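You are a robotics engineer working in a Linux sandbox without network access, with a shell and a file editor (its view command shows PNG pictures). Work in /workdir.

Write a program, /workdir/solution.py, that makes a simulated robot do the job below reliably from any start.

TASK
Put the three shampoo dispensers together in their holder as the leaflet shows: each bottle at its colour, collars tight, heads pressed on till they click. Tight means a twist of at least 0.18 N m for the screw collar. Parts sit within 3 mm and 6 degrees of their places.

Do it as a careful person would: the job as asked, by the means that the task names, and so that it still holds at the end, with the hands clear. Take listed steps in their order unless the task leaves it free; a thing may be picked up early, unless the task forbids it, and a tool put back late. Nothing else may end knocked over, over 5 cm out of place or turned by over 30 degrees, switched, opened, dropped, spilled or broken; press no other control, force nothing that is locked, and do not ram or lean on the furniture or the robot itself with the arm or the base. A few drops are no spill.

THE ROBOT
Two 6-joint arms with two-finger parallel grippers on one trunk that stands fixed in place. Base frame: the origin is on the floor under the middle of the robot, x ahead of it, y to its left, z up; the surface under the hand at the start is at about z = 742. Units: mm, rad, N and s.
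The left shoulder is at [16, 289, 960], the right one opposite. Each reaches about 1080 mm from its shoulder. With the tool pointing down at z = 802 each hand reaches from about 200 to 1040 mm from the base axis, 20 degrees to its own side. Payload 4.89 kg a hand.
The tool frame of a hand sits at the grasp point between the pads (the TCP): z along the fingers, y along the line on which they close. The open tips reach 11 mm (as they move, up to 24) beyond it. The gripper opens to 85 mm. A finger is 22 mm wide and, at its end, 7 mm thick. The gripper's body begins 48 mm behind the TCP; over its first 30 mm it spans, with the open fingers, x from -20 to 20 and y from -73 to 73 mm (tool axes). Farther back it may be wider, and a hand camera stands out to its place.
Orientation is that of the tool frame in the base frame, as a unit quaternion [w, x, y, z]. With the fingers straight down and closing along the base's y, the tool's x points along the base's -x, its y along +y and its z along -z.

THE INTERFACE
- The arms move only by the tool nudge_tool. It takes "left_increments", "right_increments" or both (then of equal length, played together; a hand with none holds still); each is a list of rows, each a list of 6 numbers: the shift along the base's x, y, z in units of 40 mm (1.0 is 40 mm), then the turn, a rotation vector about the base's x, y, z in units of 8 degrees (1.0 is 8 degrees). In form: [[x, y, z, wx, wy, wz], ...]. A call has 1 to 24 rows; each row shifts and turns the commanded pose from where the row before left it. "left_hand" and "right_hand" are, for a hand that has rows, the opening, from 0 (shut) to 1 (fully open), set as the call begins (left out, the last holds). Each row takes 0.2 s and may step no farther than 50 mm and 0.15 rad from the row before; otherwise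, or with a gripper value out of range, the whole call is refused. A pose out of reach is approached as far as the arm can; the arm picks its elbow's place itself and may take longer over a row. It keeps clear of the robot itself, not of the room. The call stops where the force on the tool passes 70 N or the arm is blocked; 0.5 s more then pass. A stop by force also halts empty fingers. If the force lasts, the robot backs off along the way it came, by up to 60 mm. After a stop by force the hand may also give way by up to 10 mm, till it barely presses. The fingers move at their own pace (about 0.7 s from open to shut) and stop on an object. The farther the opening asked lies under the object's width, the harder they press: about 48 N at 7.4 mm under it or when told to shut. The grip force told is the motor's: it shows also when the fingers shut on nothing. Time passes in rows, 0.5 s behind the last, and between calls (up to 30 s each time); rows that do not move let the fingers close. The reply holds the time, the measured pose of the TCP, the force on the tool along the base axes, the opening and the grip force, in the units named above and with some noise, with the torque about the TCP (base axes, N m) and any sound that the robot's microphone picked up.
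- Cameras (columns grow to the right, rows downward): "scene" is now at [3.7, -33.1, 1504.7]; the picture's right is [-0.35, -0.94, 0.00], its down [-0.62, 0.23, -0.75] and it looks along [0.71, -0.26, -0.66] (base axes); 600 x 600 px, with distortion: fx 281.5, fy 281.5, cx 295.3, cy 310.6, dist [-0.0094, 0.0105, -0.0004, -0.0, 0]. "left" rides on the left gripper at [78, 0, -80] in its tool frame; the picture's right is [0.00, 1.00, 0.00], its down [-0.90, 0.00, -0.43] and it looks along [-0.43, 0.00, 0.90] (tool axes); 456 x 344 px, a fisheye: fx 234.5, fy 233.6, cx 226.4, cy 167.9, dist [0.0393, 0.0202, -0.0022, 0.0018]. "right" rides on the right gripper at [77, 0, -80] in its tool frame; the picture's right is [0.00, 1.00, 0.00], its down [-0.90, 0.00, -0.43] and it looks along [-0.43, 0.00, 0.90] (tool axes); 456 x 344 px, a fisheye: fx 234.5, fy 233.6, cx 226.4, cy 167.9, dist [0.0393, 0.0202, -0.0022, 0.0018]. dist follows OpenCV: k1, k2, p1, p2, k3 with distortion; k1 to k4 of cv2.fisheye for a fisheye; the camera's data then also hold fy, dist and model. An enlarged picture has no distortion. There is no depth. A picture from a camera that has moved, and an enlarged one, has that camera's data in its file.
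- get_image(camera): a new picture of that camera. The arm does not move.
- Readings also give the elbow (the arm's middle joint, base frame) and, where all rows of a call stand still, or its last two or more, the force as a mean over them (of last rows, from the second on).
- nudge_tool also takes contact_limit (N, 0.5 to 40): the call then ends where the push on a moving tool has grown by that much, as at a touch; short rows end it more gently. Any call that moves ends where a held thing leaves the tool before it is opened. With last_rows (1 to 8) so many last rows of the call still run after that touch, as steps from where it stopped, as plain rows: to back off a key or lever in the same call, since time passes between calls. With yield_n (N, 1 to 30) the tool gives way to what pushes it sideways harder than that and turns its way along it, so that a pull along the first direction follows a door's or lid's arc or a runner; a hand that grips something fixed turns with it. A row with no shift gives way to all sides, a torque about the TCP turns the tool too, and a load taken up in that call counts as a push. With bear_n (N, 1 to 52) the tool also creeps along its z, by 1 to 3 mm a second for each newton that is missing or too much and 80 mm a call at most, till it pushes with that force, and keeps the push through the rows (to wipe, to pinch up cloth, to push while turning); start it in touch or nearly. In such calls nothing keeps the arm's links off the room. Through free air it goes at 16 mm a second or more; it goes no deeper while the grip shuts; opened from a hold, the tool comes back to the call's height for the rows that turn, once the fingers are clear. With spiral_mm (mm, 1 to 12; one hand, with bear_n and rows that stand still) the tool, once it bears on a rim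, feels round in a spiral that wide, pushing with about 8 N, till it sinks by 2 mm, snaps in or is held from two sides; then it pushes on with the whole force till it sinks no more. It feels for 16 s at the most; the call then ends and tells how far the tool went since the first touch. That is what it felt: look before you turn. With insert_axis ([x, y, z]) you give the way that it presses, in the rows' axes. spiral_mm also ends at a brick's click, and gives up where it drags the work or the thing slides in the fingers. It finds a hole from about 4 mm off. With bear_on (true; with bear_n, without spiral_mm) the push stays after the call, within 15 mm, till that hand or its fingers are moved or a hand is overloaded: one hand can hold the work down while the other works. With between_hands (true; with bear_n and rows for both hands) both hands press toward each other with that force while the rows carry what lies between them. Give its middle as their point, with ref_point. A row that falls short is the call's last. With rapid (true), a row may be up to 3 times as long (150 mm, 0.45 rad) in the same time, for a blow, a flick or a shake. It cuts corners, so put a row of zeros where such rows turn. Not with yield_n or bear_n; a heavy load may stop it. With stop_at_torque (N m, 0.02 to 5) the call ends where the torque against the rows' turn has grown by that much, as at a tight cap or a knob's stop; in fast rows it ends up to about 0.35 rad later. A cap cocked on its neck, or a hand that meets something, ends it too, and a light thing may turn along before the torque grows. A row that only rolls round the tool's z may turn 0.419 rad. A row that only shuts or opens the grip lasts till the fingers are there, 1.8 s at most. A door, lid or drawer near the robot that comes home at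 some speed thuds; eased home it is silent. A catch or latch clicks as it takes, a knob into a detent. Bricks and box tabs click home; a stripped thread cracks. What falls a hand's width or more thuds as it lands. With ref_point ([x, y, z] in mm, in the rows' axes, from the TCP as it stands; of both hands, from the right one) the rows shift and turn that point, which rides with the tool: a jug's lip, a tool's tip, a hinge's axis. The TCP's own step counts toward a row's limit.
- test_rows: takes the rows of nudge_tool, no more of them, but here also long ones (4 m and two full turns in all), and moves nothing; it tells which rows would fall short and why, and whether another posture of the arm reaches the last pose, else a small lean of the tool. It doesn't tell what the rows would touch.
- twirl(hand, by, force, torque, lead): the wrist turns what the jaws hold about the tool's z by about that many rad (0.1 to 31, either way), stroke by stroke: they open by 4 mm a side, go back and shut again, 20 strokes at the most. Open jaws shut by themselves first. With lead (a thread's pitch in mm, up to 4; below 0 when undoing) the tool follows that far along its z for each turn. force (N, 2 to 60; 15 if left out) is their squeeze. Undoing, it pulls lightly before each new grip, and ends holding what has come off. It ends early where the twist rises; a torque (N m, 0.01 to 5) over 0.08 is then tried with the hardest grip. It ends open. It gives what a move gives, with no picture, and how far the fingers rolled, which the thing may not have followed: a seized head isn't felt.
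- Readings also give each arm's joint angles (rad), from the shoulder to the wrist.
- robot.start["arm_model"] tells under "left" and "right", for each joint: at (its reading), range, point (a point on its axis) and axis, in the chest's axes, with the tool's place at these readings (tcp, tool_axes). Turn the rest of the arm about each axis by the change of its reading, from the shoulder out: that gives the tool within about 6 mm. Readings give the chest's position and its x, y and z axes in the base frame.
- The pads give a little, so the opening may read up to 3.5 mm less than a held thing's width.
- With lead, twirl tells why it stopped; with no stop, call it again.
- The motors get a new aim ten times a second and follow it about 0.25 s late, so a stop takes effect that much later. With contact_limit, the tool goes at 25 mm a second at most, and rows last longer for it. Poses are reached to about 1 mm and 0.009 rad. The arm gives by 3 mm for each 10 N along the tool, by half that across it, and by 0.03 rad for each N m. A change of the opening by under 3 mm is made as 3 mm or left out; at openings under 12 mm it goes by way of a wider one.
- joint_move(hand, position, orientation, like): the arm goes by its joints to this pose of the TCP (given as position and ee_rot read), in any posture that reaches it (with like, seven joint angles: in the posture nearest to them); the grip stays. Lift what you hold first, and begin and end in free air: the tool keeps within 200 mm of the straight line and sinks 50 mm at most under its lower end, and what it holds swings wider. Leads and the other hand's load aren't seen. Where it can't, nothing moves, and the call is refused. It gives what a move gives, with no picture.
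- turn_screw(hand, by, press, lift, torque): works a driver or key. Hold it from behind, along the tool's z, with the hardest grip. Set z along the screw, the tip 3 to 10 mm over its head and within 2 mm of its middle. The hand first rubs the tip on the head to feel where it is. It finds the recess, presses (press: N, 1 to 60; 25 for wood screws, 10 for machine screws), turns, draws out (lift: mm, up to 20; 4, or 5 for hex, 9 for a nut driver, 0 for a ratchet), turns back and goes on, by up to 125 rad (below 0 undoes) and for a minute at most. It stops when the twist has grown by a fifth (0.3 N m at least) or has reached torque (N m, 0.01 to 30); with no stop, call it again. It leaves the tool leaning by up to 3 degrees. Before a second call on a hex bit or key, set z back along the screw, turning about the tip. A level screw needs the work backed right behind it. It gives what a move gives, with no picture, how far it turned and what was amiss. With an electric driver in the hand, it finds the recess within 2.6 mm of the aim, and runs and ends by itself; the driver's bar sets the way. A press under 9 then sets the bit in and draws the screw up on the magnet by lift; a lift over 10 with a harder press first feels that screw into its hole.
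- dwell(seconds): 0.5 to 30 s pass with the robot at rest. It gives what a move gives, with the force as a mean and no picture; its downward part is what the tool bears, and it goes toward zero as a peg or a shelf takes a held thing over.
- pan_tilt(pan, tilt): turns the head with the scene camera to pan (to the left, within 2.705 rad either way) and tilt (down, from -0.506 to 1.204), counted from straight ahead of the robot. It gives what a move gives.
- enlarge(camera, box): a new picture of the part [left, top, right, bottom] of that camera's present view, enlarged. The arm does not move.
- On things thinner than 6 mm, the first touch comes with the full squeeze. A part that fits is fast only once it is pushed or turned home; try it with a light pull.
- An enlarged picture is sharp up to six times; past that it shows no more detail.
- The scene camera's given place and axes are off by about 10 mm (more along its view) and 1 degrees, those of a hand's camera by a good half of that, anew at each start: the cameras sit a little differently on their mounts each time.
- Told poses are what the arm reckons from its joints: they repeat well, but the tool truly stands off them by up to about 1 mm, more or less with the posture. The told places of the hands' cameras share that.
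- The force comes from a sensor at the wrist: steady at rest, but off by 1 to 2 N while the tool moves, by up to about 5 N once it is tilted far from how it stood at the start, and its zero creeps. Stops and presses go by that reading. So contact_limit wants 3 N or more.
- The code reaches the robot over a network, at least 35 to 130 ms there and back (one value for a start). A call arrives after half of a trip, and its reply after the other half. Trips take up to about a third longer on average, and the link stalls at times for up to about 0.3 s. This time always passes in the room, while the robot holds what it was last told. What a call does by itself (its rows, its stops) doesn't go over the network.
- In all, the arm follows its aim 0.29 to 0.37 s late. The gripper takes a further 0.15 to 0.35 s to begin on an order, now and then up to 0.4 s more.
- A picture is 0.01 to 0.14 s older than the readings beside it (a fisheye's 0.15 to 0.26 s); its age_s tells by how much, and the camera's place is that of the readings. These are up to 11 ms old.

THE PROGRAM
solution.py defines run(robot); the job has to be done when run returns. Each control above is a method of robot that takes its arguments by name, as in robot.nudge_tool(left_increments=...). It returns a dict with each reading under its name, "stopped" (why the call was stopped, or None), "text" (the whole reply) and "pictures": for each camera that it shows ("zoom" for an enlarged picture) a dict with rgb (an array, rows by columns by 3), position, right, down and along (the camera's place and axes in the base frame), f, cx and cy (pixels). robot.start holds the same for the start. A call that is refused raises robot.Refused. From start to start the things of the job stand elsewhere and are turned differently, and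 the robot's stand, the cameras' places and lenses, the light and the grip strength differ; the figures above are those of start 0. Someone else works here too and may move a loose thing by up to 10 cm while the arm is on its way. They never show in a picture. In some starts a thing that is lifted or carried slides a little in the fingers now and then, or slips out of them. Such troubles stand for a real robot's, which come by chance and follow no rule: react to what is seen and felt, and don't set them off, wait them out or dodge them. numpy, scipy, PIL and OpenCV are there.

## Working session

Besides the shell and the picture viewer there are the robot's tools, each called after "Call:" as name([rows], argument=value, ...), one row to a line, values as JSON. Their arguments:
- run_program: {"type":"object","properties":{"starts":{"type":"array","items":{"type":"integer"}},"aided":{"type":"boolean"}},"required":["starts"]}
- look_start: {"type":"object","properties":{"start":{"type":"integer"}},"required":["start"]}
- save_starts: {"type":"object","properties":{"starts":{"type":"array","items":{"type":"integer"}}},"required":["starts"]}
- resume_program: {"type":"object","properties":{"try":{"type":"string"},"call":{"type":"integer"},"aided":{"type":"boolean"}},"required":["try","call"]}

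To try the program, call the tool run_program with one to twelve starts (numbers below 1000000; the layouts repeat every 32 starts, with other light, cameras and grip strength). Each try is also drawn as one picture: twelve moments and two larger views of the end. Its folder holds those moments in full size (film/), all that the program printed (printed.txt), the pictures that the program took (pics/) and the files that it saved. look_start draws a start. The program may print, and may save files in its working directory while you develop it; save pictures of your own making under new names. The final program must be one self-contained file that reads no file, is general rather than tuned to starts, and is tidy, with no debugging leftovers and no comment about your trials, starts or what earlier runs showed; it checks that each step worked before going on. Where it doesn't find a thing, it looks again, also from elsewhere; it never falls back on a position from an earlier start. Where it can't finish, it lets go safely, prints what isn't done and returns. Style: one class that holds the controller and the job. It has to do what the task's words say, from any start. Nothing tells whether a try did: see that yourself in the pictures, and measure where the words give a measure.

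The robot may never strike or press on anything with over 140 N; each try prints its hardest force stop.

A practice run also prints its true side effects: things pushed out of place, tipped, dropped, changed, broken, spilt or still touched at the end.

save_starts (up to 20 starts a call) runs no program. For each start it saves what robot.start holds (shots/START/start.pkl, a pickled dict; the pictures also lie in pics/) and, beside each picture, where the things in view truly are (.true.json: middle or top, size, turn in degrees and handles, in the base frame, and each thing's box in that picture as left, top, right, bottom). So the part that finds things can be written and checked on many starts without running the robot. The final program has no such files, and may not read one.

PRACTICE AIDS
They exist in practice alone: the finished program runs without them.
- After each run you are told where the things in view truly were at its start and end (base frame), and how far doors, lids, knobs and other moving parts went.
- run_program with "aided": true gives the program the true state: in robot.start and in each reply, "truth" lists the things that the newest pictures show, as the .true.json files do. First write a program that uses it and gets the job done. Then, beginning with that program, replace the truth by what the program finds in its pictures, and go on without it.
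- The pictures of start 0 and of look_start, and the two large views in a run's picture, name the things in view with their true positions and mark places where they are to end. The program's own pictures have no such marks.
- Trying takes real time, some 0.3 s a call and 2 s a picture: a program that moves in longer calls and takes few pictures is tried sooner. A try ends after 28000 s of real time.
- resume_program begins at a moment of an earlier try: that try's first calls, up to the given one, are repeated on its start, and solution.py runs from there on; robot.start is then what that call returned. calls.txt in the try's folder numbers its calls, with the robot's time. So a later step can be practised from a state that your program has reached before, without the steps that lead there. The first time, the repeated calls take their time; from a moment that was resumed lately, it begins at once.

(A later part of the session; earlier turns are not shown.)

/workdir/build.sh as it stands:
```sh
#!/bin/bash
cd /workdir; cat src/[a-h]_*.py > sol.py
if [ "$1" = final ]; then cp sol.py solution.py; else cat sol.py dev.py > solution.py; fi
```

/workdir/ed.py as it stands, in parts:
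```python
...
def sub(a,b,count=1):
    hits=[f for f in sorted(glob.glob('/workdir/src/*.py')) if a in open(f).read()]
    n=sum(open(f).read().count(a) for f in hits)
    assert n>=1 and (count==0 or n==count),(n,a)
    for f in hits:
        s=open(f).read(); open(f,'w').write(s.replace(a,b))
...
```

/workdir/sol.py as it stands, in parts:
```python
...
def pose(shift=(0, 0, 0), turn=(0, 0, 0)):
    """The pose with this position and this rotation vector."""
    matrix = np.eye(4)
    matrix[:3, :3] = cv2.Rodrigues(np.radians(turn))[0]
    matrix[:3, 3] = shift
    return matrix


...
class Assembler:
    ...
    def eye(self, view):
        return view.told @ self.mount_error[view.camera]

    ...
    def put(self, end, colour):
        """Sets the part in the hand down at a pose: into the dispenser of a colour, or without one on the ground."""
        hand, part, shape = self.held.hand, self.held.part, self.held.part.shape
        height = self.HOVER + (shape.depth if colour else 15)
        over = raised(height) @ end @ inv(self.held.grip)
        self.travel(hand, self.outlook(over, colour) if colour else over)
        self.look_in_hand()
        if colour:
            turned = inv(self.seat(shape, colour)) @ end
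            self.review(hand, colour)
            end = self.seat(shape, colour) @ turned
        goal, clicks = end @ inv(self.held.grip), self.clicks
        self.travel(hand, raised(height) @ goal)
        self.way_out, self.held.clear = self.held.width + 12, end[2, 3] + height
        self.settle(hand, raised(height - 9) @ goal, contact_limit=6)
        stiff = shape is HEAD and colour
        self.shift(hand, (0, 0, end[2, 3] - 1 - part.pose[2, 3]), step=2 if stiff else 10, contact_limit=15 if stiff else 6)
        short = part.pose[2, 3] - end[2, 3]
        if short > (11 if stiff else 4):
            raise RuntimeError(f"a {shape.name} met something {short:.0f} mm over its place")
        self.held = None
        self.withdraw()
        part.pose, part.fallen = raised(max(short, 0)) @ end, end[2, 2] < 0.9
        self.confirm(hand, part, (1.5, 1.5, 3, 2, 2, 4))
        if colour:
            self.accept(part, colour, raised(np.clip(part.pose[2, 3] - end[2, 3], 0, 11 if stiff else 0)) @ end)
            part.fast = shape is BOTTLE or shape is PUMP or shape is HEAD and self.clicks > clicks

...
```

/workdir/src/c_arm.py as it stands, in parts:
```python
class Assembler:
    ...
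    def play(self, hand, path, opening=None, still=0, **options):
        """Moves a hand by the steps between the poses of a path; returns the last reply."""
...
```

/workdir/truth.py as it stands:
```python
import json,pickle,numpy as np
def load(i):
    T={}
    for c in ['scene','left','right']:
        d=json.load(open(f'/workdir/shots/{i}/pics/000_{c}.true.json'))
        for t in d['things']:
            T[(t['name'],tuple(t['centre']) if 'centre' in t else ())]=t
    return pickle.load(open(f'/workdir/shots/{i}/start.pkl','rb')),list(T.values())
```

```bash
cd /workdir && cut -c1-200 runs/021_start36/log.txt | head -60
```

```text
   1   822  ~ l 2 [0. 0. 0. 0. 0. 0.] bear_n=16 spiral_mm=2 p [ 808.7 -263.2  936.8] F [-2.   0.1  9. ] T [0.08, -0.16, 0.1] w 24.8 g 40.5 !! the left tool went since the first touch: [-1.7, 0.4, -5.3
   2   824  ~ l 1 [0. 0. 0. 0. 0. 0.] _hand=37 p [ 808.7 -263.1  936.7] F [-1.6 -0.8  1.2] T [0.1, -0.13, 0.12] w 36.9 g 0.0 
   3   826  ~ l 7 [-32.9  12.2  48.7   0.    0.    0. ]  p [ 775.3 -251.2  980.3] F [-1.7  0.   0.7] T [0.08, -0.13, 0.07] w 36.9 g 0.0 
   4   826  fit head 1 [4] 0.82 share 1.00 moved [-0.3 -0.2  0.3] [1.3 1.  0.8] [ 816.4 -265.6  917.5] yaw -5.8 tilt 1.7 ERR [-0.1 -0.7  0.3] true yaw 84.0 tilt 2
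   4   826  > press head [49s cpu 1]
   5   828   ~ l 6 [ 12.3  14.3  22.6  -0.1   0.7 -24. ] _hand=0 p [ 788.  -236.9 1002.8] F [-1.6 -0.4  0.4] T [0.14, -0.19, 0.13] w 0.0 g 33.0 
   6   828   fit holder 11 [6] 0.71 share 0.21 moved [ 0.2 -0.4 -0.2] [ 0.  -0.   0.2] [ 826.3 -184.   767.4] yaw 83.6 tilt 0.0 ERR [ 0.3 -1.  -0.6] true yaw 84.0 tilt 0
   6   828   fit bottle 4 [6] 0.74 share 0.43 moved [-0.1 -0.2 -0. ] [-0. -0.  3.] [ 817.  -265.4  819.2] yaw -5.7 tilt 0.0 ERR [ 0.  -0.4 -0.8] true yaw 85.0 tilt 0
   6   828   fit head 1 [6] 0.80 share 1.00 moved [-0.5  0.6  0.2] [ 0. -0. -3.] [ 816.4 -265.6  917.5] yaw -5.6 tilt 1.7 ERR [-0.2 -0.7  0.2] true yaw 84.0 tilt 2
   7   833   ~ l 4 [ 23.9 -24.3 -45.2  -0.1   0.1   0.1] contact_limit=8 p [ 811.2 -261.5  957.1] F [-1.8 -0.2  0.8] T [0.09, -0.18, 0.15] w 0.0 g 33.1 
   8   834   ~ l 1 [ 0.3  0.1 -2.   0.   0.   0. ]  p [ 812.3 -261.6  955.7] F [-1.5  0.1  0.6] T [0.05, -0.17, 0.1] w 0.0 g 33.2 
   9   835   ~ l 1 [-0.2  0.2 -2.   0.   0.   0. ]  p [ 811.2 -261.3  954.9] F [-0.8 -0.2  2.8] T [0.06, -0.15, 0.09] w 0.0 g 30.9 
  10   836   ~ l 1 [ 0.3  0.  -2.   0.   0.   0. ]  p [ 811.9 -261.4  954.7] F [-0.8 -0.6  5.4] T [0.05, -0.18, 0.11] w 0.0 g 30.5 
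  11   837   ~ l 1 [-0.2  0.3 -2.   0.   0.   0. ]  p [ 811.8 -261.4  954.7] F [-0.9 -0.3  8.2] T [0.03, -0.23, 0.12] w 0.0 g 30.8 
  12   838   ~ l 1 [-0.1  0.3 -2.   0.   0.   0. ]  p [ 811.9 -261.   954.6] F [-0.8 -1.5 11.2] T [0.07, -0.17, 0.13] w 0.0 g 30.6 
  13   838   ~ l 1 [-0.2  0.2 -2.   0.   0.   0. ]  p [ 811.  -260.3  954.3] F [-1.  -1.  14.4] T [0.1, -0.25, 0.17] w 0.0 g 31.5 
  14   839   ~ l 1 [ 0.2 -0.2 -2.   0.   0.   0. ]  p [ 811.  -260.2  954.1] F [-2.  -0.1 17.6] T [0.12, -0.19, 0.16] w 0.0 g 31.1 
  15   840   ~ l 1 [ 0.2 -0.2 -2.   0.   0.   0. ]  p [ 811.2 -260.2  954. ] F [-3.   0.7 19.2] T [0.1, -0.18, 0.13] w 0.0 g 30.7 
  16   841   ~ l 1 [ 0.1 -0.2 -2.   0.   0.   0. ]  p [ 811.4 -260.8  953.9] F [-3.5  1.8 21.7] T [0.12, -0.23, 0.16] w 0.0 g 31.2 
  17   842   ~ l 1 [ 0.   0.1 -2.   0.   0.   0. ]  p [ 811.9 -260.5  953.9] F [-3.7  1.3 23.9] T [0.14, -0.23, 0.17] w 0.0 g 31.1 
  18   843   ~ l 1 [-0.3 -0.  -2.   0.   0.   0. ]  p [ 811.  -259.9  953.3] F [-4.2  2.1 26. ] T [0.1, -0.23, 0.16] w 0.0 g 30.8 
  19   844   ~ l 1 [ 0.1 -0.3 -2.   0.   0.   0. ]  p [ 811.6 -260.9  948.6] F [-2.   0.8 22.4] T [0.06, -0.23, 0.16] w 0.0 g 30.8 !! heard: snap
  20   846   ~ l 5 [ 0.  0. 24.  0.  0.  0.]  p [ 811.6 -260.7  957.1] F [-1.1  0.   0.2] T [0.05, -0.13, 0.07] w 0.0 g 32.8 
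  21   847   ~ l 1 [0. 0. 0. 0. 0. 0.] _hand=0 p [ 811.6 -260.7  957.6] F [-1.2 -0.2  0.2] T [0.09, -0.12, 0.08] w 0.0 g 32.9 
  22   849   ~ l 7 [-24.1  24.4  49.2   0.    0.    0. ]  p [ 787.8 -236.2 1006.3] F [-1.4 -0.3  0.1] T [0.08, -0.2, 0.13] w 0.0 g 33.0 
  23   849   fit head 1 [23] 0.84 share 1.00 moved [ 0.  -0.  -5.4] [-2.9 -2.7 -0.1] [ 816.4 -265.7  912. ] yaw -5.7 tilt 2.3 ERR [-0.1 -0.7  0.4] true yaw 84.0 tilt 2
  23   849  > install [83s cpu 3]
  23   849   > pick head [83s cpu 3]
  24   853    ~ l 12 [  92.3  261.2 -169.6    5.6    8.1   22.1] _hand=39 p [880.   25.  836.7] F [-1.1 -0.2  0.8] T [0.1, -0.07, 0.07] w 38.8 g 0.1 
  25   853    fit head 1 [25] 0.79 share 1.00 moved [ 0.3 -1.1  0.3] [ 0.  -0.1  0.4] [909.   11.8 763.1] yaw -7.6 tilt 0.1 ERR [ 0.4 -0.6  0.1] true yaw 83.0 tilt 0
  26   854    ~ l 1 [ 4.2 -3.  -8.8 -0.   0.2  0.2]  p [884.2  21.1 828.4] F [-1.1 -0.6  0.8] T [0.11, -0.12, 0.08] w 38.8 g 0.0 
  27   857    ~ l 4 [ 19.6  -7.2 -45.8   0.   -0.3   0.1] contact_limit=8 p [904.   14.4 781.9] F [-1.1 -0.1  1.2] T [0.06, -0.09, 0.07] w 38.8 g 0.1 
  28   859    ~ l 1 [0. 0. 0. 0. 0. 0.] _hand=17 p [904.   14.4 782. ] F [-1.2 -0.3  1.1] T [0.09, -0.15, 0.09] w 24.8 g 39.7 
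  29   861    ~ l 7 [ 0.  0. 72.  0.  0.  0.]  p [903.6  14.4 853.5] F [-0.9 -0.4  0.5] T [0.09, -0.1, 0.08] w 24.8 g 40.1 
  29   861   > put blue [93s cpu 3]
  30   864    ~ l 9 [ -82.2 -196.5  103.7   -0.     0.     1.1]  p [ 821.7 -182.2  957.5] F [-0.9 -0.2  1. ] T [-0.03, -0.11, 0.04] w 24.8 g 39.6 
  31   864    fit head 1 [31] 0.93 share 0.50 moved [ 0.2  0.4 -0.1] [-0.  -0.  -1.2] [ 827.  -183.9  938.5] yaw -7.7 tilt 0.3 ERR [-0.6 -0.3  0.4] true yaw 83.0 tilt 0
  31   864    fit head 1 [31] 0.94 share 0.50 moved [ 0.  0. -0.] [ 0.  -0.  -0.1] [ 827.  -183.9  938.5] yaw -7.8 tilt 0.3 ERR [-0.6 -0.3  0.4] true yaw 83.0 tilt 0
  32   864    fit holder 11 [32] 0.77 share 0.60 moved [ 0.   0.2 -0.1] [ 0.  -0.  -0.1] [ 826.4 -183.8  767.4] yaw 83.4 tilt 0.0 ERR [ 0.4 -0.8 -0.6] true yaw 84.0 tilt 0
  32   864    fit bottle 3 [32] 0.78 share 0.41 moved [-0.3 -0.   0. ] [-0.   0.  -0.2] [ 826.6 -183.8  819.1] yaw 80.8 tilt 0.0 ERR [ 0.6 -0.8 -0.9] true yaw 81.0 tilt 0
  33   867    ~ l 3 [-0.7 -0.2 -0.2  0.1 -0.3  1.1]  p [ 821.  -182.3  957.6] F [-1.1 -0.2  0.7] T [0.07, -0.15, 0.09] w 24.8 g 40.1 
  34   868    ~ l 2 [ 0.  -0.1 -9.3  0.2 -0.  -0.4] contact_limit=6 p [ 821.1 -182.3  948.8] F [-1.6 -0.6  0.6] T [0.11, -0.19, 0.11] w 24.8 g 39.8 
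  35   871    ~ l 10 [  0.    0.  -19.5   0.    0.    0. ] contact_limit=15 p [ 820.8 -182.5  936.8] F [-2.8  0.9 14.2] T [0.06, -0.17, 0.07] w 24.8 g 39.8 
  36   872    ~ l 1 [0. 0. 0. 0. 0. 0.] _hand=37 p [ 821.7 -182.5  937. ] F [-1.5 -0.1  1.2] T [0.02, -0.13, 0.07] w 36.9 g 0.2 
  37   874    ~ l 7 [-24.6   8.8  54.    0.    0.    0. ]  p [ 796.3 -172.9  982.2] F [-1.1 -0.1  0.5] T [0.07, -0.15, 0.05] w 36.9 g 0.0 
  38   874    fit head 1 [38] 0.72 share 1.00 moved [-0.2 -0.1  0.1] [ 0.1 -0.8  1. ] [ 826.2 -184.1  917.9] yaw -5.6 tilt 0.8 ERR [-0.3 -0.1  0.1] true yaw 84.0 tilt 1
  38   874  > press head [117s cpu 5]
  39   876   ~ l 4 [ 6.3  2.7 27.1 -0.2  0.3 -9.4] _hand=0 p [ 802.7 -170.7 1009.2] F [-1.  -0.3  0.3] T [0.05, -0.17, 0.06] w 0.0 g 33.2 
  40   876   fit holder 12 [40] 0.77 share 0.55 moved [ 0.2 -0.2 -0. ] [ 0. -0. -0.] [ 826.5 -184.1  767.4] yaw 83.4 tilt 0.0 ERR [ 0.5 -1.1 -0.6] true yaw 84.0 tilt 0
  40   876   fit bottle 4 [40] 0.74 share 0.40 moved [-0.2  0.1  0. ] [-0.  -0.   0.3] [ 826.6 -184.   819.1] yaw 81.1 tilt 0.0 ERR [ 0.6 -1.  -0.9] true yaw 82.0 tilt 0
  40   876   fit head 1 [40] 0.74 share 1.00 moved [-0.1  0.3  0.1] [ 0.3 -0.9 -0.6] [ 826.3 -183.9  918. ] yaw -5.8 tilt 0.9 ERR [-0.3  0.   0.1] true yaw 84.0 tilt 1
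  41   881   ~ l 4 [ 21.6 -12.2 -50.3   0.2   0.4  -0.2] contact_limit=8 p [ 824.2 -183.3  958.9] F [-1.5 -0.2  1.4] T [0.09, -0.15, 0.11] w 0.0 g 32.8 
  42   882   ~ l 1 [ 0.   0.2 -2.   0.   0.   0. ]  p [ 824.2 -183.2  956.8] F [-1.1  0.1  1.1] T [0.05, -0.11, 0.07] w 0.0 g 32.9 
  43   883   ~ l 1 [ 0.   0.2 -2.   0.   0.   0. ]  p [ 824.  -183.   955.6] F [-0.7 -0.5  2.9] T [0.11, -0.1, 0.09] w 0.0 g 30.9 
  44   884   ~ l 1 [ 0.1  0.1 -2.   0.   0.   0. ]  p [ 824.2 -182.4  955.8] F [-1.3 -0.9  7.1] T [0.05, -0.15, 0.08] w 0.0 g 31.3 
  45   885   ~ l 1 [ 0.1 -0.1 -2.   0.   0.   0. ]  p [ 824.  -182.4  955.5] F [-0.7 -0.3  9. ] T [0.01, -0.15, 0.06] w 0.0 g 31.2 
  46   886   ~ l 1 [ 0.2 -0.1 -2.   0.   0.   0. ]  p [ 824.4 -182.6  955.5] F [-2.3  0.2 11. ] T [0.06, -0.13, 0.09] w 0.0 g 31.3 
  47   886   ~ l 1 [ 0. -0. -2.  0.  0.  0.]  p [ 824.  -182.4  955.2] F [-2.5  0.8 13.8] T [0.09, -0.09, 0.08] w 0.0 g 31.1 
  48   888   ~ l 1 [ 0.2 -0.1 -2.   0.   0.   0. ]  p [ 824.2 -182.5  955. ] F [-3.1  0.9 16.4] T [0.11, -0.1, 0.11] w 0.0 g 31.0 
  49   888   ~ l 1 [ 0.1 -0.1 -2.   0.   0.   0. ]  p [ 824.3 -182.5  954.7] F [-3.2  0.9 19.1] T [0.07, -0.05, 0.08] w 0.0 g 30.8 
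```

```bash
cd /workdir && grep -n "TROUBLE" runs/021_start36/log.txt; W=200 ./lg 21 36 50 110; cat hp.py
```

```text
73:  59   900    !! TROUBLE a head is not where it was
 50 889 ~ l 1 [0 -0.1 -2 0 0 0] p [824.3 -182.5 954.5] F [-3.9 0.8 21.6] T [0.08, -0.08, 0.08] w 0.0 g 30.5 
 51 890 ~ l 1 [-0 -0 -2 0 0 0] p [824.5 -182.8 954.2] F [-3.6 1.4 24] T [0.08, 0.02, 0.07] w 0.0 g 30.5 
 52 891 ~ l 1 [-0.1 0.1 -2 0 0 0] p [823.8 -182.4 953.2] F [-3.4 1.8 25.9] T [0.11, -0.07, 0.06] w 0.0 g 31.3 
 53 892 ~ l 1 [0.3 -0.2 -2 0 0 0] p [824.5 -183 949.1] F [-3.1 0.6 22.4] T [0.02, -0.03, 0.06] w 0.0 g 31.0 !! heard: snap
 54 894 ~ l 5 [0 0 24 0 0 0] p [825.2 -183.2 958.7] F [-1.1 -0.3 -0.2] T [0.05, -0.15, 0.04] w 0.0 g 32.8 
 55 895 ~ l 1 [0 0 0 0 0 0] _hand=0 p [825.2 -183.2 958.8] F [-1.1 -0.1 -0.1] T [0.06, -0.17, 0.05] w 0.0 g 33.1 
 56 897 ~ l 6 [-21.6 12.6 54.5 0 0 0] p [803.9 -170.3 1013] F [-1 -0.1 0.4] T [0.12, -0.14, 0.07] w 0.0 g 33.2 
 57 897 fit head 1 [57] 0.74 share 1.00 moved [-0.3 -0.1 -5.9] [-1.3 -0.6 -0.2] [826 -184 912.1] yaw -6.0 tilt 1.8 ERR [-0.6 -0.1 0.4] true yaw 84.0 tilt 2
 57 897 > install [156s cpu 6]
 57 897 > pick head [156s cpu 7]
 58 900 ~ l 10 [83.5 253.4 -176.3 0.2 -0.4 37.8] _hand=39 p [886.7 83.2 836.9] F [-1.1 0.2 0.5] T [0.02, -0.11, 0.02] w 38.8 g 0.0 
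 59 900 fit head 1 [59] 0.03 share 1.00 moved [0 0 0] [0 0 0] [918.1 87.2 762.8] yaw -7.3 tilt 0.0 ERR [13.5 -85.2 -0.2] true yaw 124.0 tilt 0
 59 900 !! TROUBLE a head is not where it was
 59 900 > hunt head [159s cpu 7]
 60 904 ~ l 18 [4.8 104.6 176.4 -61.2 39.7 82.8] _hand=85 p [892.4 187.8 1013.8] F [-0.9 -0.2 -0.3] T [0.05, -0.14, 0.09] w 85.2 g 0.0 
 61 904 fit head 1 [61] 0.00 share 0.00 moved [0 0 0] [0 0 0] [836.1 -102.3 911.3] yaw -6.6 tilt 0.0 ERR [9.5 81.5 -0.7] true yaw 84.0 tilt 2
 61 904 detect head [61] .68 .48 .43 .29 [906.5 164 762.9] yaw 34.1 tilt 0.0 ERR [0.2 -1.1 -0.1] true yaw 124.0 tilt 0
 62 907 ~ l 5 [-55.1 97 -60.6 -9 -3.9 15.1] _hand=85 p [836.6 284.1 953.2] F [-2 -0.3 0.4] T [0.14, -0.2, 0.21] w 85.2 g 0.0 
 63 907 fit head 1 [63] 0.89 share 1.00 moved [-0.4 -0.1 -0.4] [0.4 0.1 -0.2] [906.1 163.9 762.5] yaw 33.8 tilt 0.4 ERR [-0.2 -1.2 -0.5] true yaw 124.0 tilt 0
 63 907 > install [165s cpu 8]
 63 907 > pick head [165s cpu 8]
 64 913 ~ l 24 [43.8 -94.4 -108.4 86.9 -44.7 -151.6] _hand=39 p [881.1 190 844.8] F [-0.6 0.8 0.2] T [-0.08, -0.09, 0.0] w 38.8 g 0.0 
 65 918 ~ l 17 [5.4 -49.5 -8.5 36.5 10.3 -70.9] _hand=39 p [886.5 140.5 835.5] F [-0.6 0.8 0.7] T [-0.12, -0.09, -0.05] w 38.8 g 0.0 
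 66 918 fit head 1 [66] 0.87 share 1.00 moved [0.6 0.1 0.3] [-0 -0 0.4] [906.7 164 762.8] yaw 34.2 tilt 0.3 ERR [0.4 -1.1 -0.2] true yaw 124.0 tilt 0
 67 919 ~ l 1 [2.8 2.9 -8 -0.2 -0.1 0.6] p [889.4 143.4 828.3] F [-0.8 0.3 0.5] T [-0.08, -0.13, -0.02] w 38.8 g 0.0 
 68 922 ~ l 4 [13.7 16.3 -46 -0.1 -0.2 0.1] contact_limit=8 p [903 159.7 781.8] F [-0.5 0.1 0.7] T [-0.07, -0.07, 0.01] w 38.8 g 0.1 
 69 924 ~ l 1 [0 0 0 0 0 0] _hand=17 p [903 159.7 781.9] F [-0.6 0.3 0.6] T [-0.11, -0.07, 0.0] w 24.8 g 40.2 
 70 926 ~ l 7 [0 0 72 0 0 0] p [902.8 159.5 854.2] F [-0.7 0.6 0] T [-0.1, -0.12, -0.03] w 24.8 g 39.6 
 70 926 > put yellow [177s cpu 9]
 71 929 ~ l 12 [-121.7 -270 103.2 -0.5 -0 -40.8] p [781.2 -110.6 957.1] F [-1 0.3 0.6] T [-0.07, -0.07, -0.02] w 24.8 g 40.3 
 72 929 fit head 1 [72] 0.85 share 0.70 moved [0 0.1 0.2] [-0 0 0.2] [786.7 -109.7 938.2] yaw -6.1 tilt 0.2 ERR [0.2 -0.8 0.2] true yaw 84.0 tilt 1
 72 929 fit head 1 [72] 0.86 share 0.70 moved [0 -0 0.3] [-0.2 0.1 0] [786.7 -109.7 938.4] yaw -6.1 tilt 0.5 ERR [0.2 -0.9 0.4] true yaw 84.0 tilt 1
 73 929 fit holder 12 [73] 0.70 share 0.41 moved [-0.4 0 0.2] [0 0 -0] [826.1 -184 767.6] yaw 83.4 tilt 0.0 ERR [0.1 -1 -0.4] true yaw 84.0 tilt 0
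 73 929 fit bottle 3 [73] 0.68 share 0.30 moved [0.2 -0 0] [0 0 0.9] [835.7 -102.3 819.5] yaw -8.2 tilt 0.0 ERR [0.7 -0.3 -0.5] true yaw 81.0 tilt 0
 74 932 ~ l 4 [49.2 7.4 0.4 0.2 -0.1 -0.4] p [830.7 -102.5 958.1] F [-1 0.2 0.8] T [-0.02, -0.14, 0.01] w 24.8 g 39.7 
 75 933 ~ l 2 [-0.3 -0.7 -9.6 0.2 -0.1 0] contact_limit=6 p [829.8 -103.3 948.1] F [-1.2 0.1 1.5] T [-0.04, -0.07, 0.01] w 24.8 g 40.1 
 76 936 ~ l 10 [0 0 -18.7 0 0 0] contact_limit=15 p [830.1 -103.7 936.6] F [-1.1 0.4 12.6] T [0.07, -0.22, 0.04] w 24.8 g 39.4 
 77 938 ~ l 1 [0 0 0 0 0 0] _hand=37 p [829.9 -103.6 936.6] F [-1.1 0.1 1.3] T [0.05, -0.11, 0.03] w 36.9 g 0.0 
 78 940 ~ l 6 [-25.5 -3.7 54.2 0 0 0] p [804.2 -107 983.1] F [-1.1 -0 0.7] T [0.07, -0.11, 0.01] w 36.9 g 0.1 
 79 940 fit head 1 [79] 0.78 share 1.00 moved [-0.2 -0.2 0.1] [0.7 0.2 0] [835.8 -102.5 917.9] yaw -6.6 tilt 0.7 ERR [0.2 -0.7 -0.2] true yaw 83.0 tilt 0
 79 940 > press head [201s cpu 10]
 80 941 ~ l 3 [4.2 4.7 26.1 -0.1 0 -8.2] _hand=0 p [808.8 -102.6 1009.6] F [-1.4 -0.2 0.6] T [0.05, -0.2, 0.03] w 0.0 g 32.8 
 81 941 fit holder 13 [81] 0.71 share 0.36 moved [-0.3 -0.4 0] [0 0 0.1] [825.8 -184.4 767.6] yaw 83.5 tilt 0.0 ERR [-0.2 -1.4 -0.4] true yaw 84.0 tilt 0
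 81 941 fit bottle 4 [81] 0.71 share 0.28 moved [-0 -0 -0] [0 0 -0.5] [835.3 -102.6 819.5] yaw -8.6 tilt 0.0 ERR [0.3 -0.6 -0.5] true yaw 81.0 tilt 0
 81 941 fit head 1 [81] 0.75 share 0.81 moved [-0 -0.2 -0.2] [-0.4 1.1 0.5] [835.5 -102.9 917.7] yaw -6.5 tilt 1.2 ERR [-0.1 -1 -0.5] true yaw 83.0 tilt 0
 82 946 ~ l 4 [24.7 -0.2 -51 -0.2 0.2 0.1] contact_limit=8 p [833.5 -103 957.8] F [-1.5 0 1.4] T [0.03, -0.14, 0.06] w 0.0 g 33.3 
 83 947 ~ l 1 [-0 0.2 -2 0 0 0] p [833.4 -103 955.9] F [-1.3 0.6 1] T [-0.04, -0.12, 0.02] w 0.0 g 33.4 
 84 948 ~ l 1 [0 0.2 -2 0 0 0] p [833.5 -102.2 955.7] F [-1.1 -0.2 3.7] T [-0.05, -0.12, 0.04] w 0.0 g 31.2 
 85 948 ~ l 1 [-0 -0.2 -2 0 0 0] p [833.3 -102.4 955.6] F [-1 -0.6 5.4] T [0.0, -0.14, 0.04] w 0.0 g 31.2 
 86 950 ~ l 1 [0.1 -0.1 -2 0 0 0] p [833.2 -102.6 955.5] F [-0.7 -0.2 8.8] T [-0.01, -0.14, 0.04] w 0.0 g 31.1 
 87 950 ~ l 1 [-0.1 -0.1 -2 0 0 0] p [832.8 -102.9 954.9] F [-1.6 0 11.5] T [0.0, -0.12, 0.04] w 0.0 g 31.0 
 88 951 ~ l 1 [0.1 0.1 -2 0 0 0] p [832 -103.1 954.6] F [-1.9 1.1 13.6] T [-0.03, -0.05, 0.01] w 0.0 g 30.7 
 89 952 ~ l 1 [0.5 0.2 -2 0 0 0] p [832.1 -102.9 954.5] F [-3.6 -0.4 16.1] T [0.02, -0.04, 0.06] w 0.0 g 30.8 
 90 953 ~ l 1 [0.5 0.1 -2 0 0 0] p [833.4 -102.7 954.1] F [-2.7 0 18.6] T [-0.01, -0.06, 0.04] w 0.0 g 31.3 
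 91 954 ~ l 1 [-0.2 0 -2 0 0 0] p [833.5 -102.9 953.6] F [-2.4 0.3 20.2] T [0.07, -0.14, 0.03] w 0.0 g 30.9 
 92 955 ~ l 1 [-0.3 0.1 -2 0 0 0] p [833.5 -102.5 949.6] F [-2.3 -0.8 17.6] T [0.04, -0.11, 0.07] w 0.0 g 31.5 !! heard: snap
 93 957 ~ l 4 [0 0 20 0 0 0] p [834.4 -101.8 958.2] F [-1.1 0 0.3] T [0.02, -0.15, 0.02] w 0.0 g 33.1 
 94 958 ~ l 1 [0 0 0 0 0 0] _hand=0 p [834.4 -101.9 958.2] F [-1 0 0.2] T [0.05, -0.16, 0.03] w 0.0 g 33.1 
 95 960 ~ l 7 [-25.4 0.2 54.3 0 0 0] p [808.4 -102.3 1012.8] F [-1.1 0.1 0.5] T [0.04, -0.14, 0.05] w 0.0 g 33.6 
 96 960 fit head 1 [96] 0.78 share 0.84 moved [-0 0.4 -5.6] [0.3 -1.1 -0.1] [835.5 -102.5 912.1] yaw -6.6 tilt 0.1 ERR [-0.1 -0.7 0.1] true yaw 83.0 tilt 1
 96 960 > inspect pink [236s cpu 12]
 97 962 ~ l 8 [-131.7 -163.3 89.7 0.2 -19.9 -0.2] _hand=85 p [676.3 -265.5 1102.5] F [-1.8 0.2 1.2] T [-0.02, -0.06, -0.01] w 85.2 g 0.0 
 98 962 fit holder 13 [98] 0.75 share 0.40 moved [0.2 0.2 0.3] [0 0 -0.1] [826 -184.2 767.9] yaw 83.4 tilt 0.0 ERR [0 -1.2 -0.1] true yaw 84.0 tilt 0
 98 962 fit bottle 4 [98] 0.79 share 0.34 moved [0.2 -0.1 -0] [0 0 -0.2] [816.6 -265.6 819.7] yaw -6.1 tilt 0.0 ERR [-0.4 -0.6 -0.3] true yaw 85.0 tilt 0
 98 962 fit head 1 [98] 0.78 share 1.00 moved [0 -0 -0.3] [0.6 1.2 0] [816 -265.8 912.2] yaw -6.1 tilt 1.0 ERR [-0.5 -1 0.3] true yaw 84.0 tilt 1
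 98 962 > inspect blue [239s cpu 13]
 99 970 ~ l 24 [74.7 82.6 -18.4 -87.3 33.9 105.3] _hand=85 p [751 -182.6 1083.7] F [-1.2 -0.7 0.4] T [0.13, -0.17, 0.11] w 85.2 g 0.0 
 100 975 ~ l 24 [44.9 91.2 34.6 -56.6 64.9 116.5] _hand=85 p [795.7 -91.4 1119.2] F [-1.4 -0.2 -0.3] T [0.06, -0.2, 0.13] w 85.2 g 0.1 
 101 976 ~ l 4 [3.2 8.2 5.5 -3.6 7.1 9.3] _hand=85 p [799.4 -83.6 1124.6] F [-1.1 -0.3 0.1] T [0.07, -0.13, 0.09] w 85.2 g 0.1 
 102 976 fit holder 13 [102] 0.69 share 0.66 moved [-0.3 0.4 -0] [0 0 0.1] [825.7 -183.8 767.9] yaw 83.5 tilt 0.0 ERR [-0.3 -0.8 -0.1] true yaw 84.0 tilt 0
 102 976 fit bottle 4 [102] 0.65 share 0.34 moved [0.4 -0.1 0] [0 0 0.7] [826.2 -183.8 819.6] yaw 81.9 tilt 0.0 ERR [0.2 0.2 -0.4] true yaw 82.0 tilt 0
 102 976 fit head 1 [102] 0.76 share 1.00 moved [0.4 0 -0.2] [0.6 0.7 -0.1] [826 -183.8 912.4] yaw -5.4 tilt 0.9 ERR [-0.6 0.2 0.6] true yaw 84.0 tilt 1
 102 976 > inspect yellow [250s cpu 15]
 103 980 ~ l 6 [36.4 120.9 -22 -9.8 -1 -15.1] _hand=85 p [835.6 37.4 1102] F [-1 -0.5 -0.3] T [0.12, -0.12, 0.12] w 85.2 g 0.0 
 104 980 fit holder 13 [104] 0.72 share 0.75 moved [0 -0.3 -0.1] [0 -0 0] [825.8 -184 767.7] yaw 83.5 tilt 0.0 ERR [-0.2 -1 -0.3] true yaw 84.0 tilt 0
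 104 980 fit bottle 4 [104] 0.69 share 0.38 moved [-0.1 -0.2 0] [0 -0 -0.2] [835.2 -102.5 819.6] yaw -8.8 tilt 0.0 ERR [0.2 -0.5 -0.4] true yaw 82.0 tilt 0
 104 980 fit head 1 [104] 0.75 share 1.00 moved [0 0 0.2] [0.6 -1 -0.1] [835.3 -102.3 912.4] yaw -6.8 tilt 1.2 ERR [-0.3 -0.5 0.6] true yaw 83.0 tilt 1
 104 980 > let_go [254s cpu 16]
 105 986 ~ l 19 [-428.3 248.6 373.3 46.5 -32.7 -80.4] p [407.3 286.1 1475.1] F [-0 0.5 0.2] T [-0.01, 0.05, 0.04] w 85.2 g 0.1 
import sys,re,glob
import numpy as np
for d in sorted(glob.glob(f'runs/{int(sys.argv[1]):03d}_*')):
    print(d); L=open(d+'/log.txt').read().split('\n'); mode=None; out=''
    for l in L:
        if '> press' in l: mode='p'; F=[]; out+=f' P{l.split()[0]}'
        elif '> put' in l: mode='u'
        elif '>' in l[:16] or 'END' in l:
            if out: print('  ',out)
            out=''; mode=None
        m=re.search(r'~ . (\d+) \[([^]]*)\](.*) p \[([^]]*)\] F \[([^]]*)\] T \[([^]]*)\] w ([\d.]+) g ([\d.]+)(.*)',l)
        if m and mode=='u' and 'limit=15' in m[3]: out+=f'put F{m[5].split()[2]}'+' SNAP'*('snap' in l)
        if m and mode=='p':
            r=np.array(m[2].split(),float)
            if m[1]=='1' and r[2]<-1.5 and not m[3].strip(): F.append((np.array(m[5].split(),float),'snap' in l))
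            if r[2]>30 and np.linalg.norm(r[:3])>59 and np.linalg.norm(r[:3])<61 and F and not m[3].strip():
                out+=f' lean{np.degrees(np.arccos(min(1,r[2]/60))):.0f} F{max(f[0][2] for f in F):.0f}'+' SNAP'*F[-1][1]; F=[]
        m=re.search(r'fit head 1 \[\d+\] ([\d.]+).*ERR \[([^]]*)\] true yaw \S+ tilt (\d+)',l)
        if m and out: out+=f' [t{m[3]}]'
```

```bash
cd /workdir && cat ed.py && python - <<'E'
from ed import *
sub('''        short = part.pose[2, 3] - end[2, 3]
        if short > (11 if stiff else 4):''','''        if stiff and 8 < part.pose[2, 3] - end[2, 3] < shape.depth + 2:
            self.play(hand, [np.eye(4)], still=2, bear_n=16, spiral_mm=3, insert_axis=[0, 0, -1])
        short = part.pose[2, 3] - end[2, 3]
        if short > (10 if stiff else 4):''')
sub("0, 11 if stiff else 0)","0, 10 if stiff else 0)")
E
./build.sh; cat fake.py | head -80
```

```text
import glob
def sub(a,b,count=1):
    hits=[f for f in sorted(glob.glob('/workdir/src/*.py')) if a in open(f).read()]
    n=sum(open(f).read().count(a) for f in hits)
    assert n>=1 and (count==0 or n==count),(n,a)
    for f in hits:
        s=open(f).read(); open(f,'w').write(s.replace(a,b))
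def redef(name,text):
    import re
    for f in sorted(glob.glob('/workdir/src/*.py')):
        s=open(f).read(); m=re.search(r'(    @staticmethod\n)?    def '+name+r'\(.*?\n\n(?=    def |    @|    # --|\n|\Z)',s,re.S)
        if m: open(f,'w').write(s[:m.start()]+(text.strip('\n')+'\n\n' if text else '')+s[m.end():]); return
    raise KeyError(name)
"""planning-only simulator: perfect kinematics and vision"""
import sys,copy
from vt import *
import truth
class Fake(Assembler):
    def __init__(s,i,seed=0,verbose=False):
        st,T=truth.load(i); super().__init__(Record(start=st)); s.verbose=verbose; s.t=0; s.ev=[]; s.rng=np.random.default_rng(seed); s.chance=np.random.default_rng(seed)
        th=[t for t in map(thing,T) if t]; s.missing=[]
        s.table=[t for t in th if t.shape is HOLDER][0].pose[2,3]
        s.raise_hands()
        for p in [s.holder,s.leaflet,*s.trays,*s.parts]:
            c=[t for t in th if t.shape is p.shape and (p.shape is not BOTTLE or t.colour==p.colour)]
            if c: p.pose=c[0].pose; th=[t for t in th if t is not c[0]]
            else: s.missing.append(p.shape.name)
        yaw=[t['yaw'] for t in T if t['name']=='dip pump'][0]; s.missing=[m for m in s.missing if m not in('tray','leaflet')]
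        mean=lambda sh:np.r_[np.mean([p.pose[:2,3] for p in s.parts if p.shape is sh and p.pose is not None],0),s.table]
        for k,P in enumerate([pose(mean(BOTTLE),(0,0,yaw))@pose((-8,-22,0)),pose(mean(COLLAR),(0,0,yaw))@pose((0,5,0))]):
            c=[t for t in map(thing,T) if t and t.shape is TRAY and norm((t.pose-P)[:3,3])<100]; s.trays[k].pose=c[0].pose if c else P
        if s.leaflet.pose is None: s.leaflet.pose=s.trays[1].pose@pose((-292,272,0))
        if s.missing: return
        s.place_wall(5); s.fixtures+=[s.new(RIM,at=t.pose) for t in s.trays]+[s.new(SOCKET,at=p.pose) for p in s.parts if p.shape is PUMP]
    def call(s,control,**k):
        if control!='nudge_tool': return s.reading
        h='left' if 'left_increments' in k else 'right'; T=s.tool(h)
        for r in np.array(k[h+'_increments']):
            lim=3 if k.get('rapid') else 1
            assert norm(r[:3])*40<=50*lim and np.radians(norm(r[3:])*8)<=.15*lim,r
            T=pose(T[:3,3]+r[:3]*40,r[3:]*8)@pose(-T[:3,3])@T; s.t+=max(.2,norm(r[:3])*40/25 if 'contact_limit' in k else 0)
            j=s.joints(h,T)[0]
            if not j[2]>.1 or abs(j[5])>3.05: s.ev.append('REACH')
        s.t+=.6
        s.reading.update({h+'_position':T[:3,3],h+'_ee_rot':np.roll(Rotation.from_matrix(T[:3,:3]).as_quat(),1),'stopped':None})
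        if h+'_hand' in k:
            w=k[h+'_hand']*85; s.reading[h+'_gripper_width']=w+8 if round(w+8) in (50,27,12,36,25) else w
        if s.held: s.held.part.pose=s.tool(s.held.hand)@s.held.grip
        if s.way_out==0: s.clicks+=1
        return s.reading
    def confirm(s,*a): pass
    def review(s,*a): pass
    def look_in_hand(s): pass
    def glance(s,*a): pass
    def inspect(s,c): next(s.views(s.middle(s.stacked(c)[-1]),90,1))
    def look(s,*a): pass
    def collar_gap(s,hand,c): return c.pose[2,3]-s.stacked(c.stack)[0].pose[2,3]-s.COLLAR_HOME
    def pull_tight(s,hand,c,w): return s.collar_gap(hand,c)<.3
    def twisting(s,c):
        r=super().twisting(c); s.ev.append(f'T{r[0][0]}{s.lean(r[1])}/{r[3]+r[4]}'); return r
    def lean(s,T): return round(np.degrees(np.arctan2(-T[2,0],-T[2,2])))
    def pick(s,part,hold):
        g=s.grasps(part.shape); s.ev.append(f'{part.shape.name[0].upper()}{"lr"[hold[0]]}{s.lean(g[0][hold[1:]])}'+'n'*int(g[1][hold[1]]==27)); super().pick(part,hold)
    def stand_in(s,*a): s.ev.append('STANDIN'); return super().stand_in(*a)
    def stopover(s,*a): s.ev.append('RELAY'); return super().stopover(*a)
    def next_step(s):
        try: return super().next_step()
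        except RuntimeError as e: s.ev.append(f'<{e}>'); raise
    def go(s):
        try:
            for _ in range(50):
                if not s.persist(s.next_step): s.park(); return 'ok'
            return 'LOOP'
        except RuntimeError as e: return 'FAIL'
sol.print=lambda *a:None
def one(i):
    t=time.time(); f=Fake(i)
    if f.missing: return f'{i} missing {f.missing}'
    r=f.go(); return f'{i} {r} {f.t:.0f}s cpu{time.time()-t:.0f} '+' '.join(e for k,e in enumerate(f.ev) if e not in('REACH',) or f.ev[k-1]!=e)
if __name__=='__main__':
    from multiprocessing import Pool
    with Pool(2) as p:
        for r in p.imap(one,list(map(int,sys.argv[1:])) or range(32)): print(r[:420],flush=True)
```

```bash
cd /workdir && export OMP_NUM_THREADS=1 OPENBLAS_NUM_THREADS=1 && sed -i 's/    def look(s,\*a): pass/    def look(s,*a): pass\n    def fit(s,*a,**k): return 1/' fake.py && time python fake.py | cut -c1-200
```

```text
0 ok 553s cpu12 Br0 Br0 Br0 Pr0 Pr0 Pr0 Cr0 Tr0/330 Cr0 Tr0/315 Cr-12 Tr0/330 Hr12 Hr25 Hr0
1 ok 583s cpu12 Br25 Br35n Br45n Pl35 Pl25 Pl12 Cl-25 Tl25/120 Cl12 Tl12/165 Cl0 Tl0/330 Hl25 Hl12 Hl0
2 ok 592s cpu21 Br0 Br0 Br0 Pr0 Pr12 Pr0 Cr-12 Tr0/315 Cr-25 Tr0/330 Cr0 Tr0/330 Hr12 RELAY Hl12 Hl25 RELAY Hl0 Hl45
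3 ok 596s cpu11 Br0 Br12 Br0 Pr0 Pr25 Pr12 Cr12 Tr0/315 Cl35 Tl0/330 Cl25 Tl35/75 Hl35 Hl25 Hl12
4 ok 594s cpu16 Br0 Br0 Br0 Pr12 Pr0 Pr0 Cr-12 Tr0/330 Cr-25 Tr0/315 Cr0 Tr0/315 Hr12 RELAY Hl12 Hl25 Hl35
5 ok 619s cpu11 Bl12 Bl12 Bl12 Pl55 Pr25 Pr12 Cr12 Tr25/150 Cr25 Tr35/60 Cr0 Tr0/330 Hr25 Hr45 Hr0
6 ok 565s cpu10 Br0 Br0 Br12 Pr-25 Pr-12 Pr12 Cr-25 Tr0/315 Cl35 Tl0/330 Cl0 Tl0/330 Hl25 Hl0 Hl0
7 ok 574s cpu11 Br12 Br0 Br0 Pr12 Pr12 Pr25 Cl12 Tl0/330 Cl12 Tl35/150 Cl0 Tl0/330 Hl25 Hl-12 Hl0
8 ok 573s cpu9 Br0 Br12 Br0 Pr25 Pr12 Pr12 Cl0 Tl0/330 Cl12 Tl25/150 Cl0 Tl0/315 Hl12 Hl0 Hl0
9 ok 554s cpu11 Bl12 Bl0 Bl0 Pl-25 Pl25 Pl35 Cl0 Tl0/315 Cl12 Tl0/330 Cr0 Tr0/330 Hl0 Hl0 Hl0
10 ok 608s cpu11 Br-25n Br12 Br0 Pl12 Pl12 Pl25 Cl-25 Tl25/105 Cl12 Tl25/150 Cl0 Tl0/315 Hl25 Hl12 Hl12
11 ok 593s cpu10 Bl12 Bl12 Bl12 Pr12 Pr25 Pr25 Cr-25 Tr25/105 Cr12 Tr25/150 Cr12 Tr0/330 Hr12 Hr25 Hr12
12 ok 581s cpu10 Br0 Br0 Br-12 Pr12 Pr12 Pr25 Cl0 Tl0/315 Cl12 Tl25/135 Cl-12 Tl12/195 Hl12 Hl12 Hl0
13 ok 581s cpu10 Br0 Br25 Br0 Pr25 Pr-25 Pr12 Cl25 Tl0/330 Cl-12 Tl0/315 Cl0 Tl0/330 Hl12 Hl0 Hl0
14 ok 610s cpu10 Bl12 Bl12 Bl0 Pr12 Pr25 Pr35 Cr25 Tr45/105 Cr12 Tr25/135 Cr12 Tr25/165 Hr-25 Hr25 Hr12
15 ok 659s cpu11 Br-25n Br12 Br0 Pl25 Pl25 Pl35 Cl-35 Tl35/75 Cl-25 Tl25/120 Cl-12 Tl35/150 Hl25 Hl35 Hl12
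16 ok 609s cpu15 Bl12 Bl12 Bl0 Pr0 Pr12 Pr25 Cr-25 Tr25/120 Cr-12 Tr12/165 Cr0 Tr0/330 Hl12 Hl25 RELAY Hr0 Hr0
17 ok 607s cpu11 Br0 Br-35n Br-12 Pr-25 Pr35 Pr12 Cl12 Tl0/330 Cl12 Tl25/135 Cl25 Tl35/75 Hl35 Hl25 Hl12
18 ok 574s cpu11 Br0 Br0 Br0 Pr-12 Pr-25 Pr0 Cr12 Tr0/330 Cr-25 Tr0/330 Cl0 Tl0/330 Hl25 Hl12 Hl0
19 ok 553s cpu10 Bl0 Bl0 Bl12 Pl55 Pr12 Pr0 Cr12 Tr25/135 Cr0 Tr0/330 Cr0 Tr0/315 Hr12 Hr0 Hr0
20 ok 559s cpu11 Bl0 Bl-12 Bl0 Pl55 Pr12 Pr12 Cr0 Tr0/330 Cr12 Tr0/315 Cr0 Tr0/330 Hr12 Hr0 Hr0
21 ok 574s cpu10 Br0 Br12 Br0 Pr25 Pr-12 Pr0 Cr-25 Tr0/315 Cl0 Tl0/315 Cl-12 Tl12/150 Hl35 Hl12 Hl0
22 ok 600s cpu17 Bl0 Bl0 Bl0 Pl45 STANDIN RELAY Pr-45 Pr12 Pr35 Cr12 Tr25/135 Cr0 Tr0/315 Cr0 Tr0/330 Hr-12 Hr0 Hr0
23 ok 585s cpu11 Br0 Br12 Br-12n Pr-25 Pr12 Pr35 Cl12 Tl0/330 Cl12 Tl12/165 Cl0 Tl0/315 Hl12 Hl12 Hl0
24 ok 608s cpu11 Br12 Br-12 Br0 Pl12 Pl25 Pl25 Cl25 Tl35/105 Cl12 Tl25/150 Cl-12 Tl0/330 Hl12 Hl25 Hl12
25 ok 624s cpu12 Br0 Br25 Br0 Pl12 Pl12 Pl35 Cl25 Tl25/75 Cl-12 Tl12/150 Cl0 Tl0/315 Hl35 Hl12 Hl0
26 ok 784s cpu15 Bl25 Bl25 Bl25 STANDIN RELAY Pr25 Pr55 Pr35 Pr25 Cr25 Tr45/105 Cr45 Tr45/30 Cr12 Tr45/150 Hr35 Hl45 Hr25
27 ok 560s cpu14 Br0 Br0 Br0 Pr0 Pr0 Pr0 Cr0 Tr0/330 Cr0 Tr0/315 Cr-12 Tr0/330 Hr25 Hr0 Hr-12
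28 ok 568s cpu11 Br0 Br12 Br0 Pr-12 Pr0 Pr12 Cr0 Tr0/330 Cr12 Tr0/330 Cl25 Tl35/135 Hl25 Hl35 Hl25
29 ok 611s cpu11 Br12 Br0 Br0 Pl12 Pl25 Pl35 Cl25 Tl35/90 Cl-25 Tl25/135 Cl-12 Tl12/180 Hl25 Hl35 Hl-12
30 ok 568s cpu11 Bl12 Bl12 Bl12 Pr0 Pr-25 Pr-12 Cr12 Tr35/150 Cr12 Tr0/315 Cr0 Tr0/330 Hr12 Hr12 Hr0
31 ok 604s cpu10 Bl12 Bl12 Bl12 Pr12 Pr25 Pr35 Cr-35 Tr35/90 Cr-25 Tr35/135 Cr12 Tr12/180 Hr25 Hr35 Hr12
real	3m10.575s
user	6m13.373s
sys	0m2.891s
```

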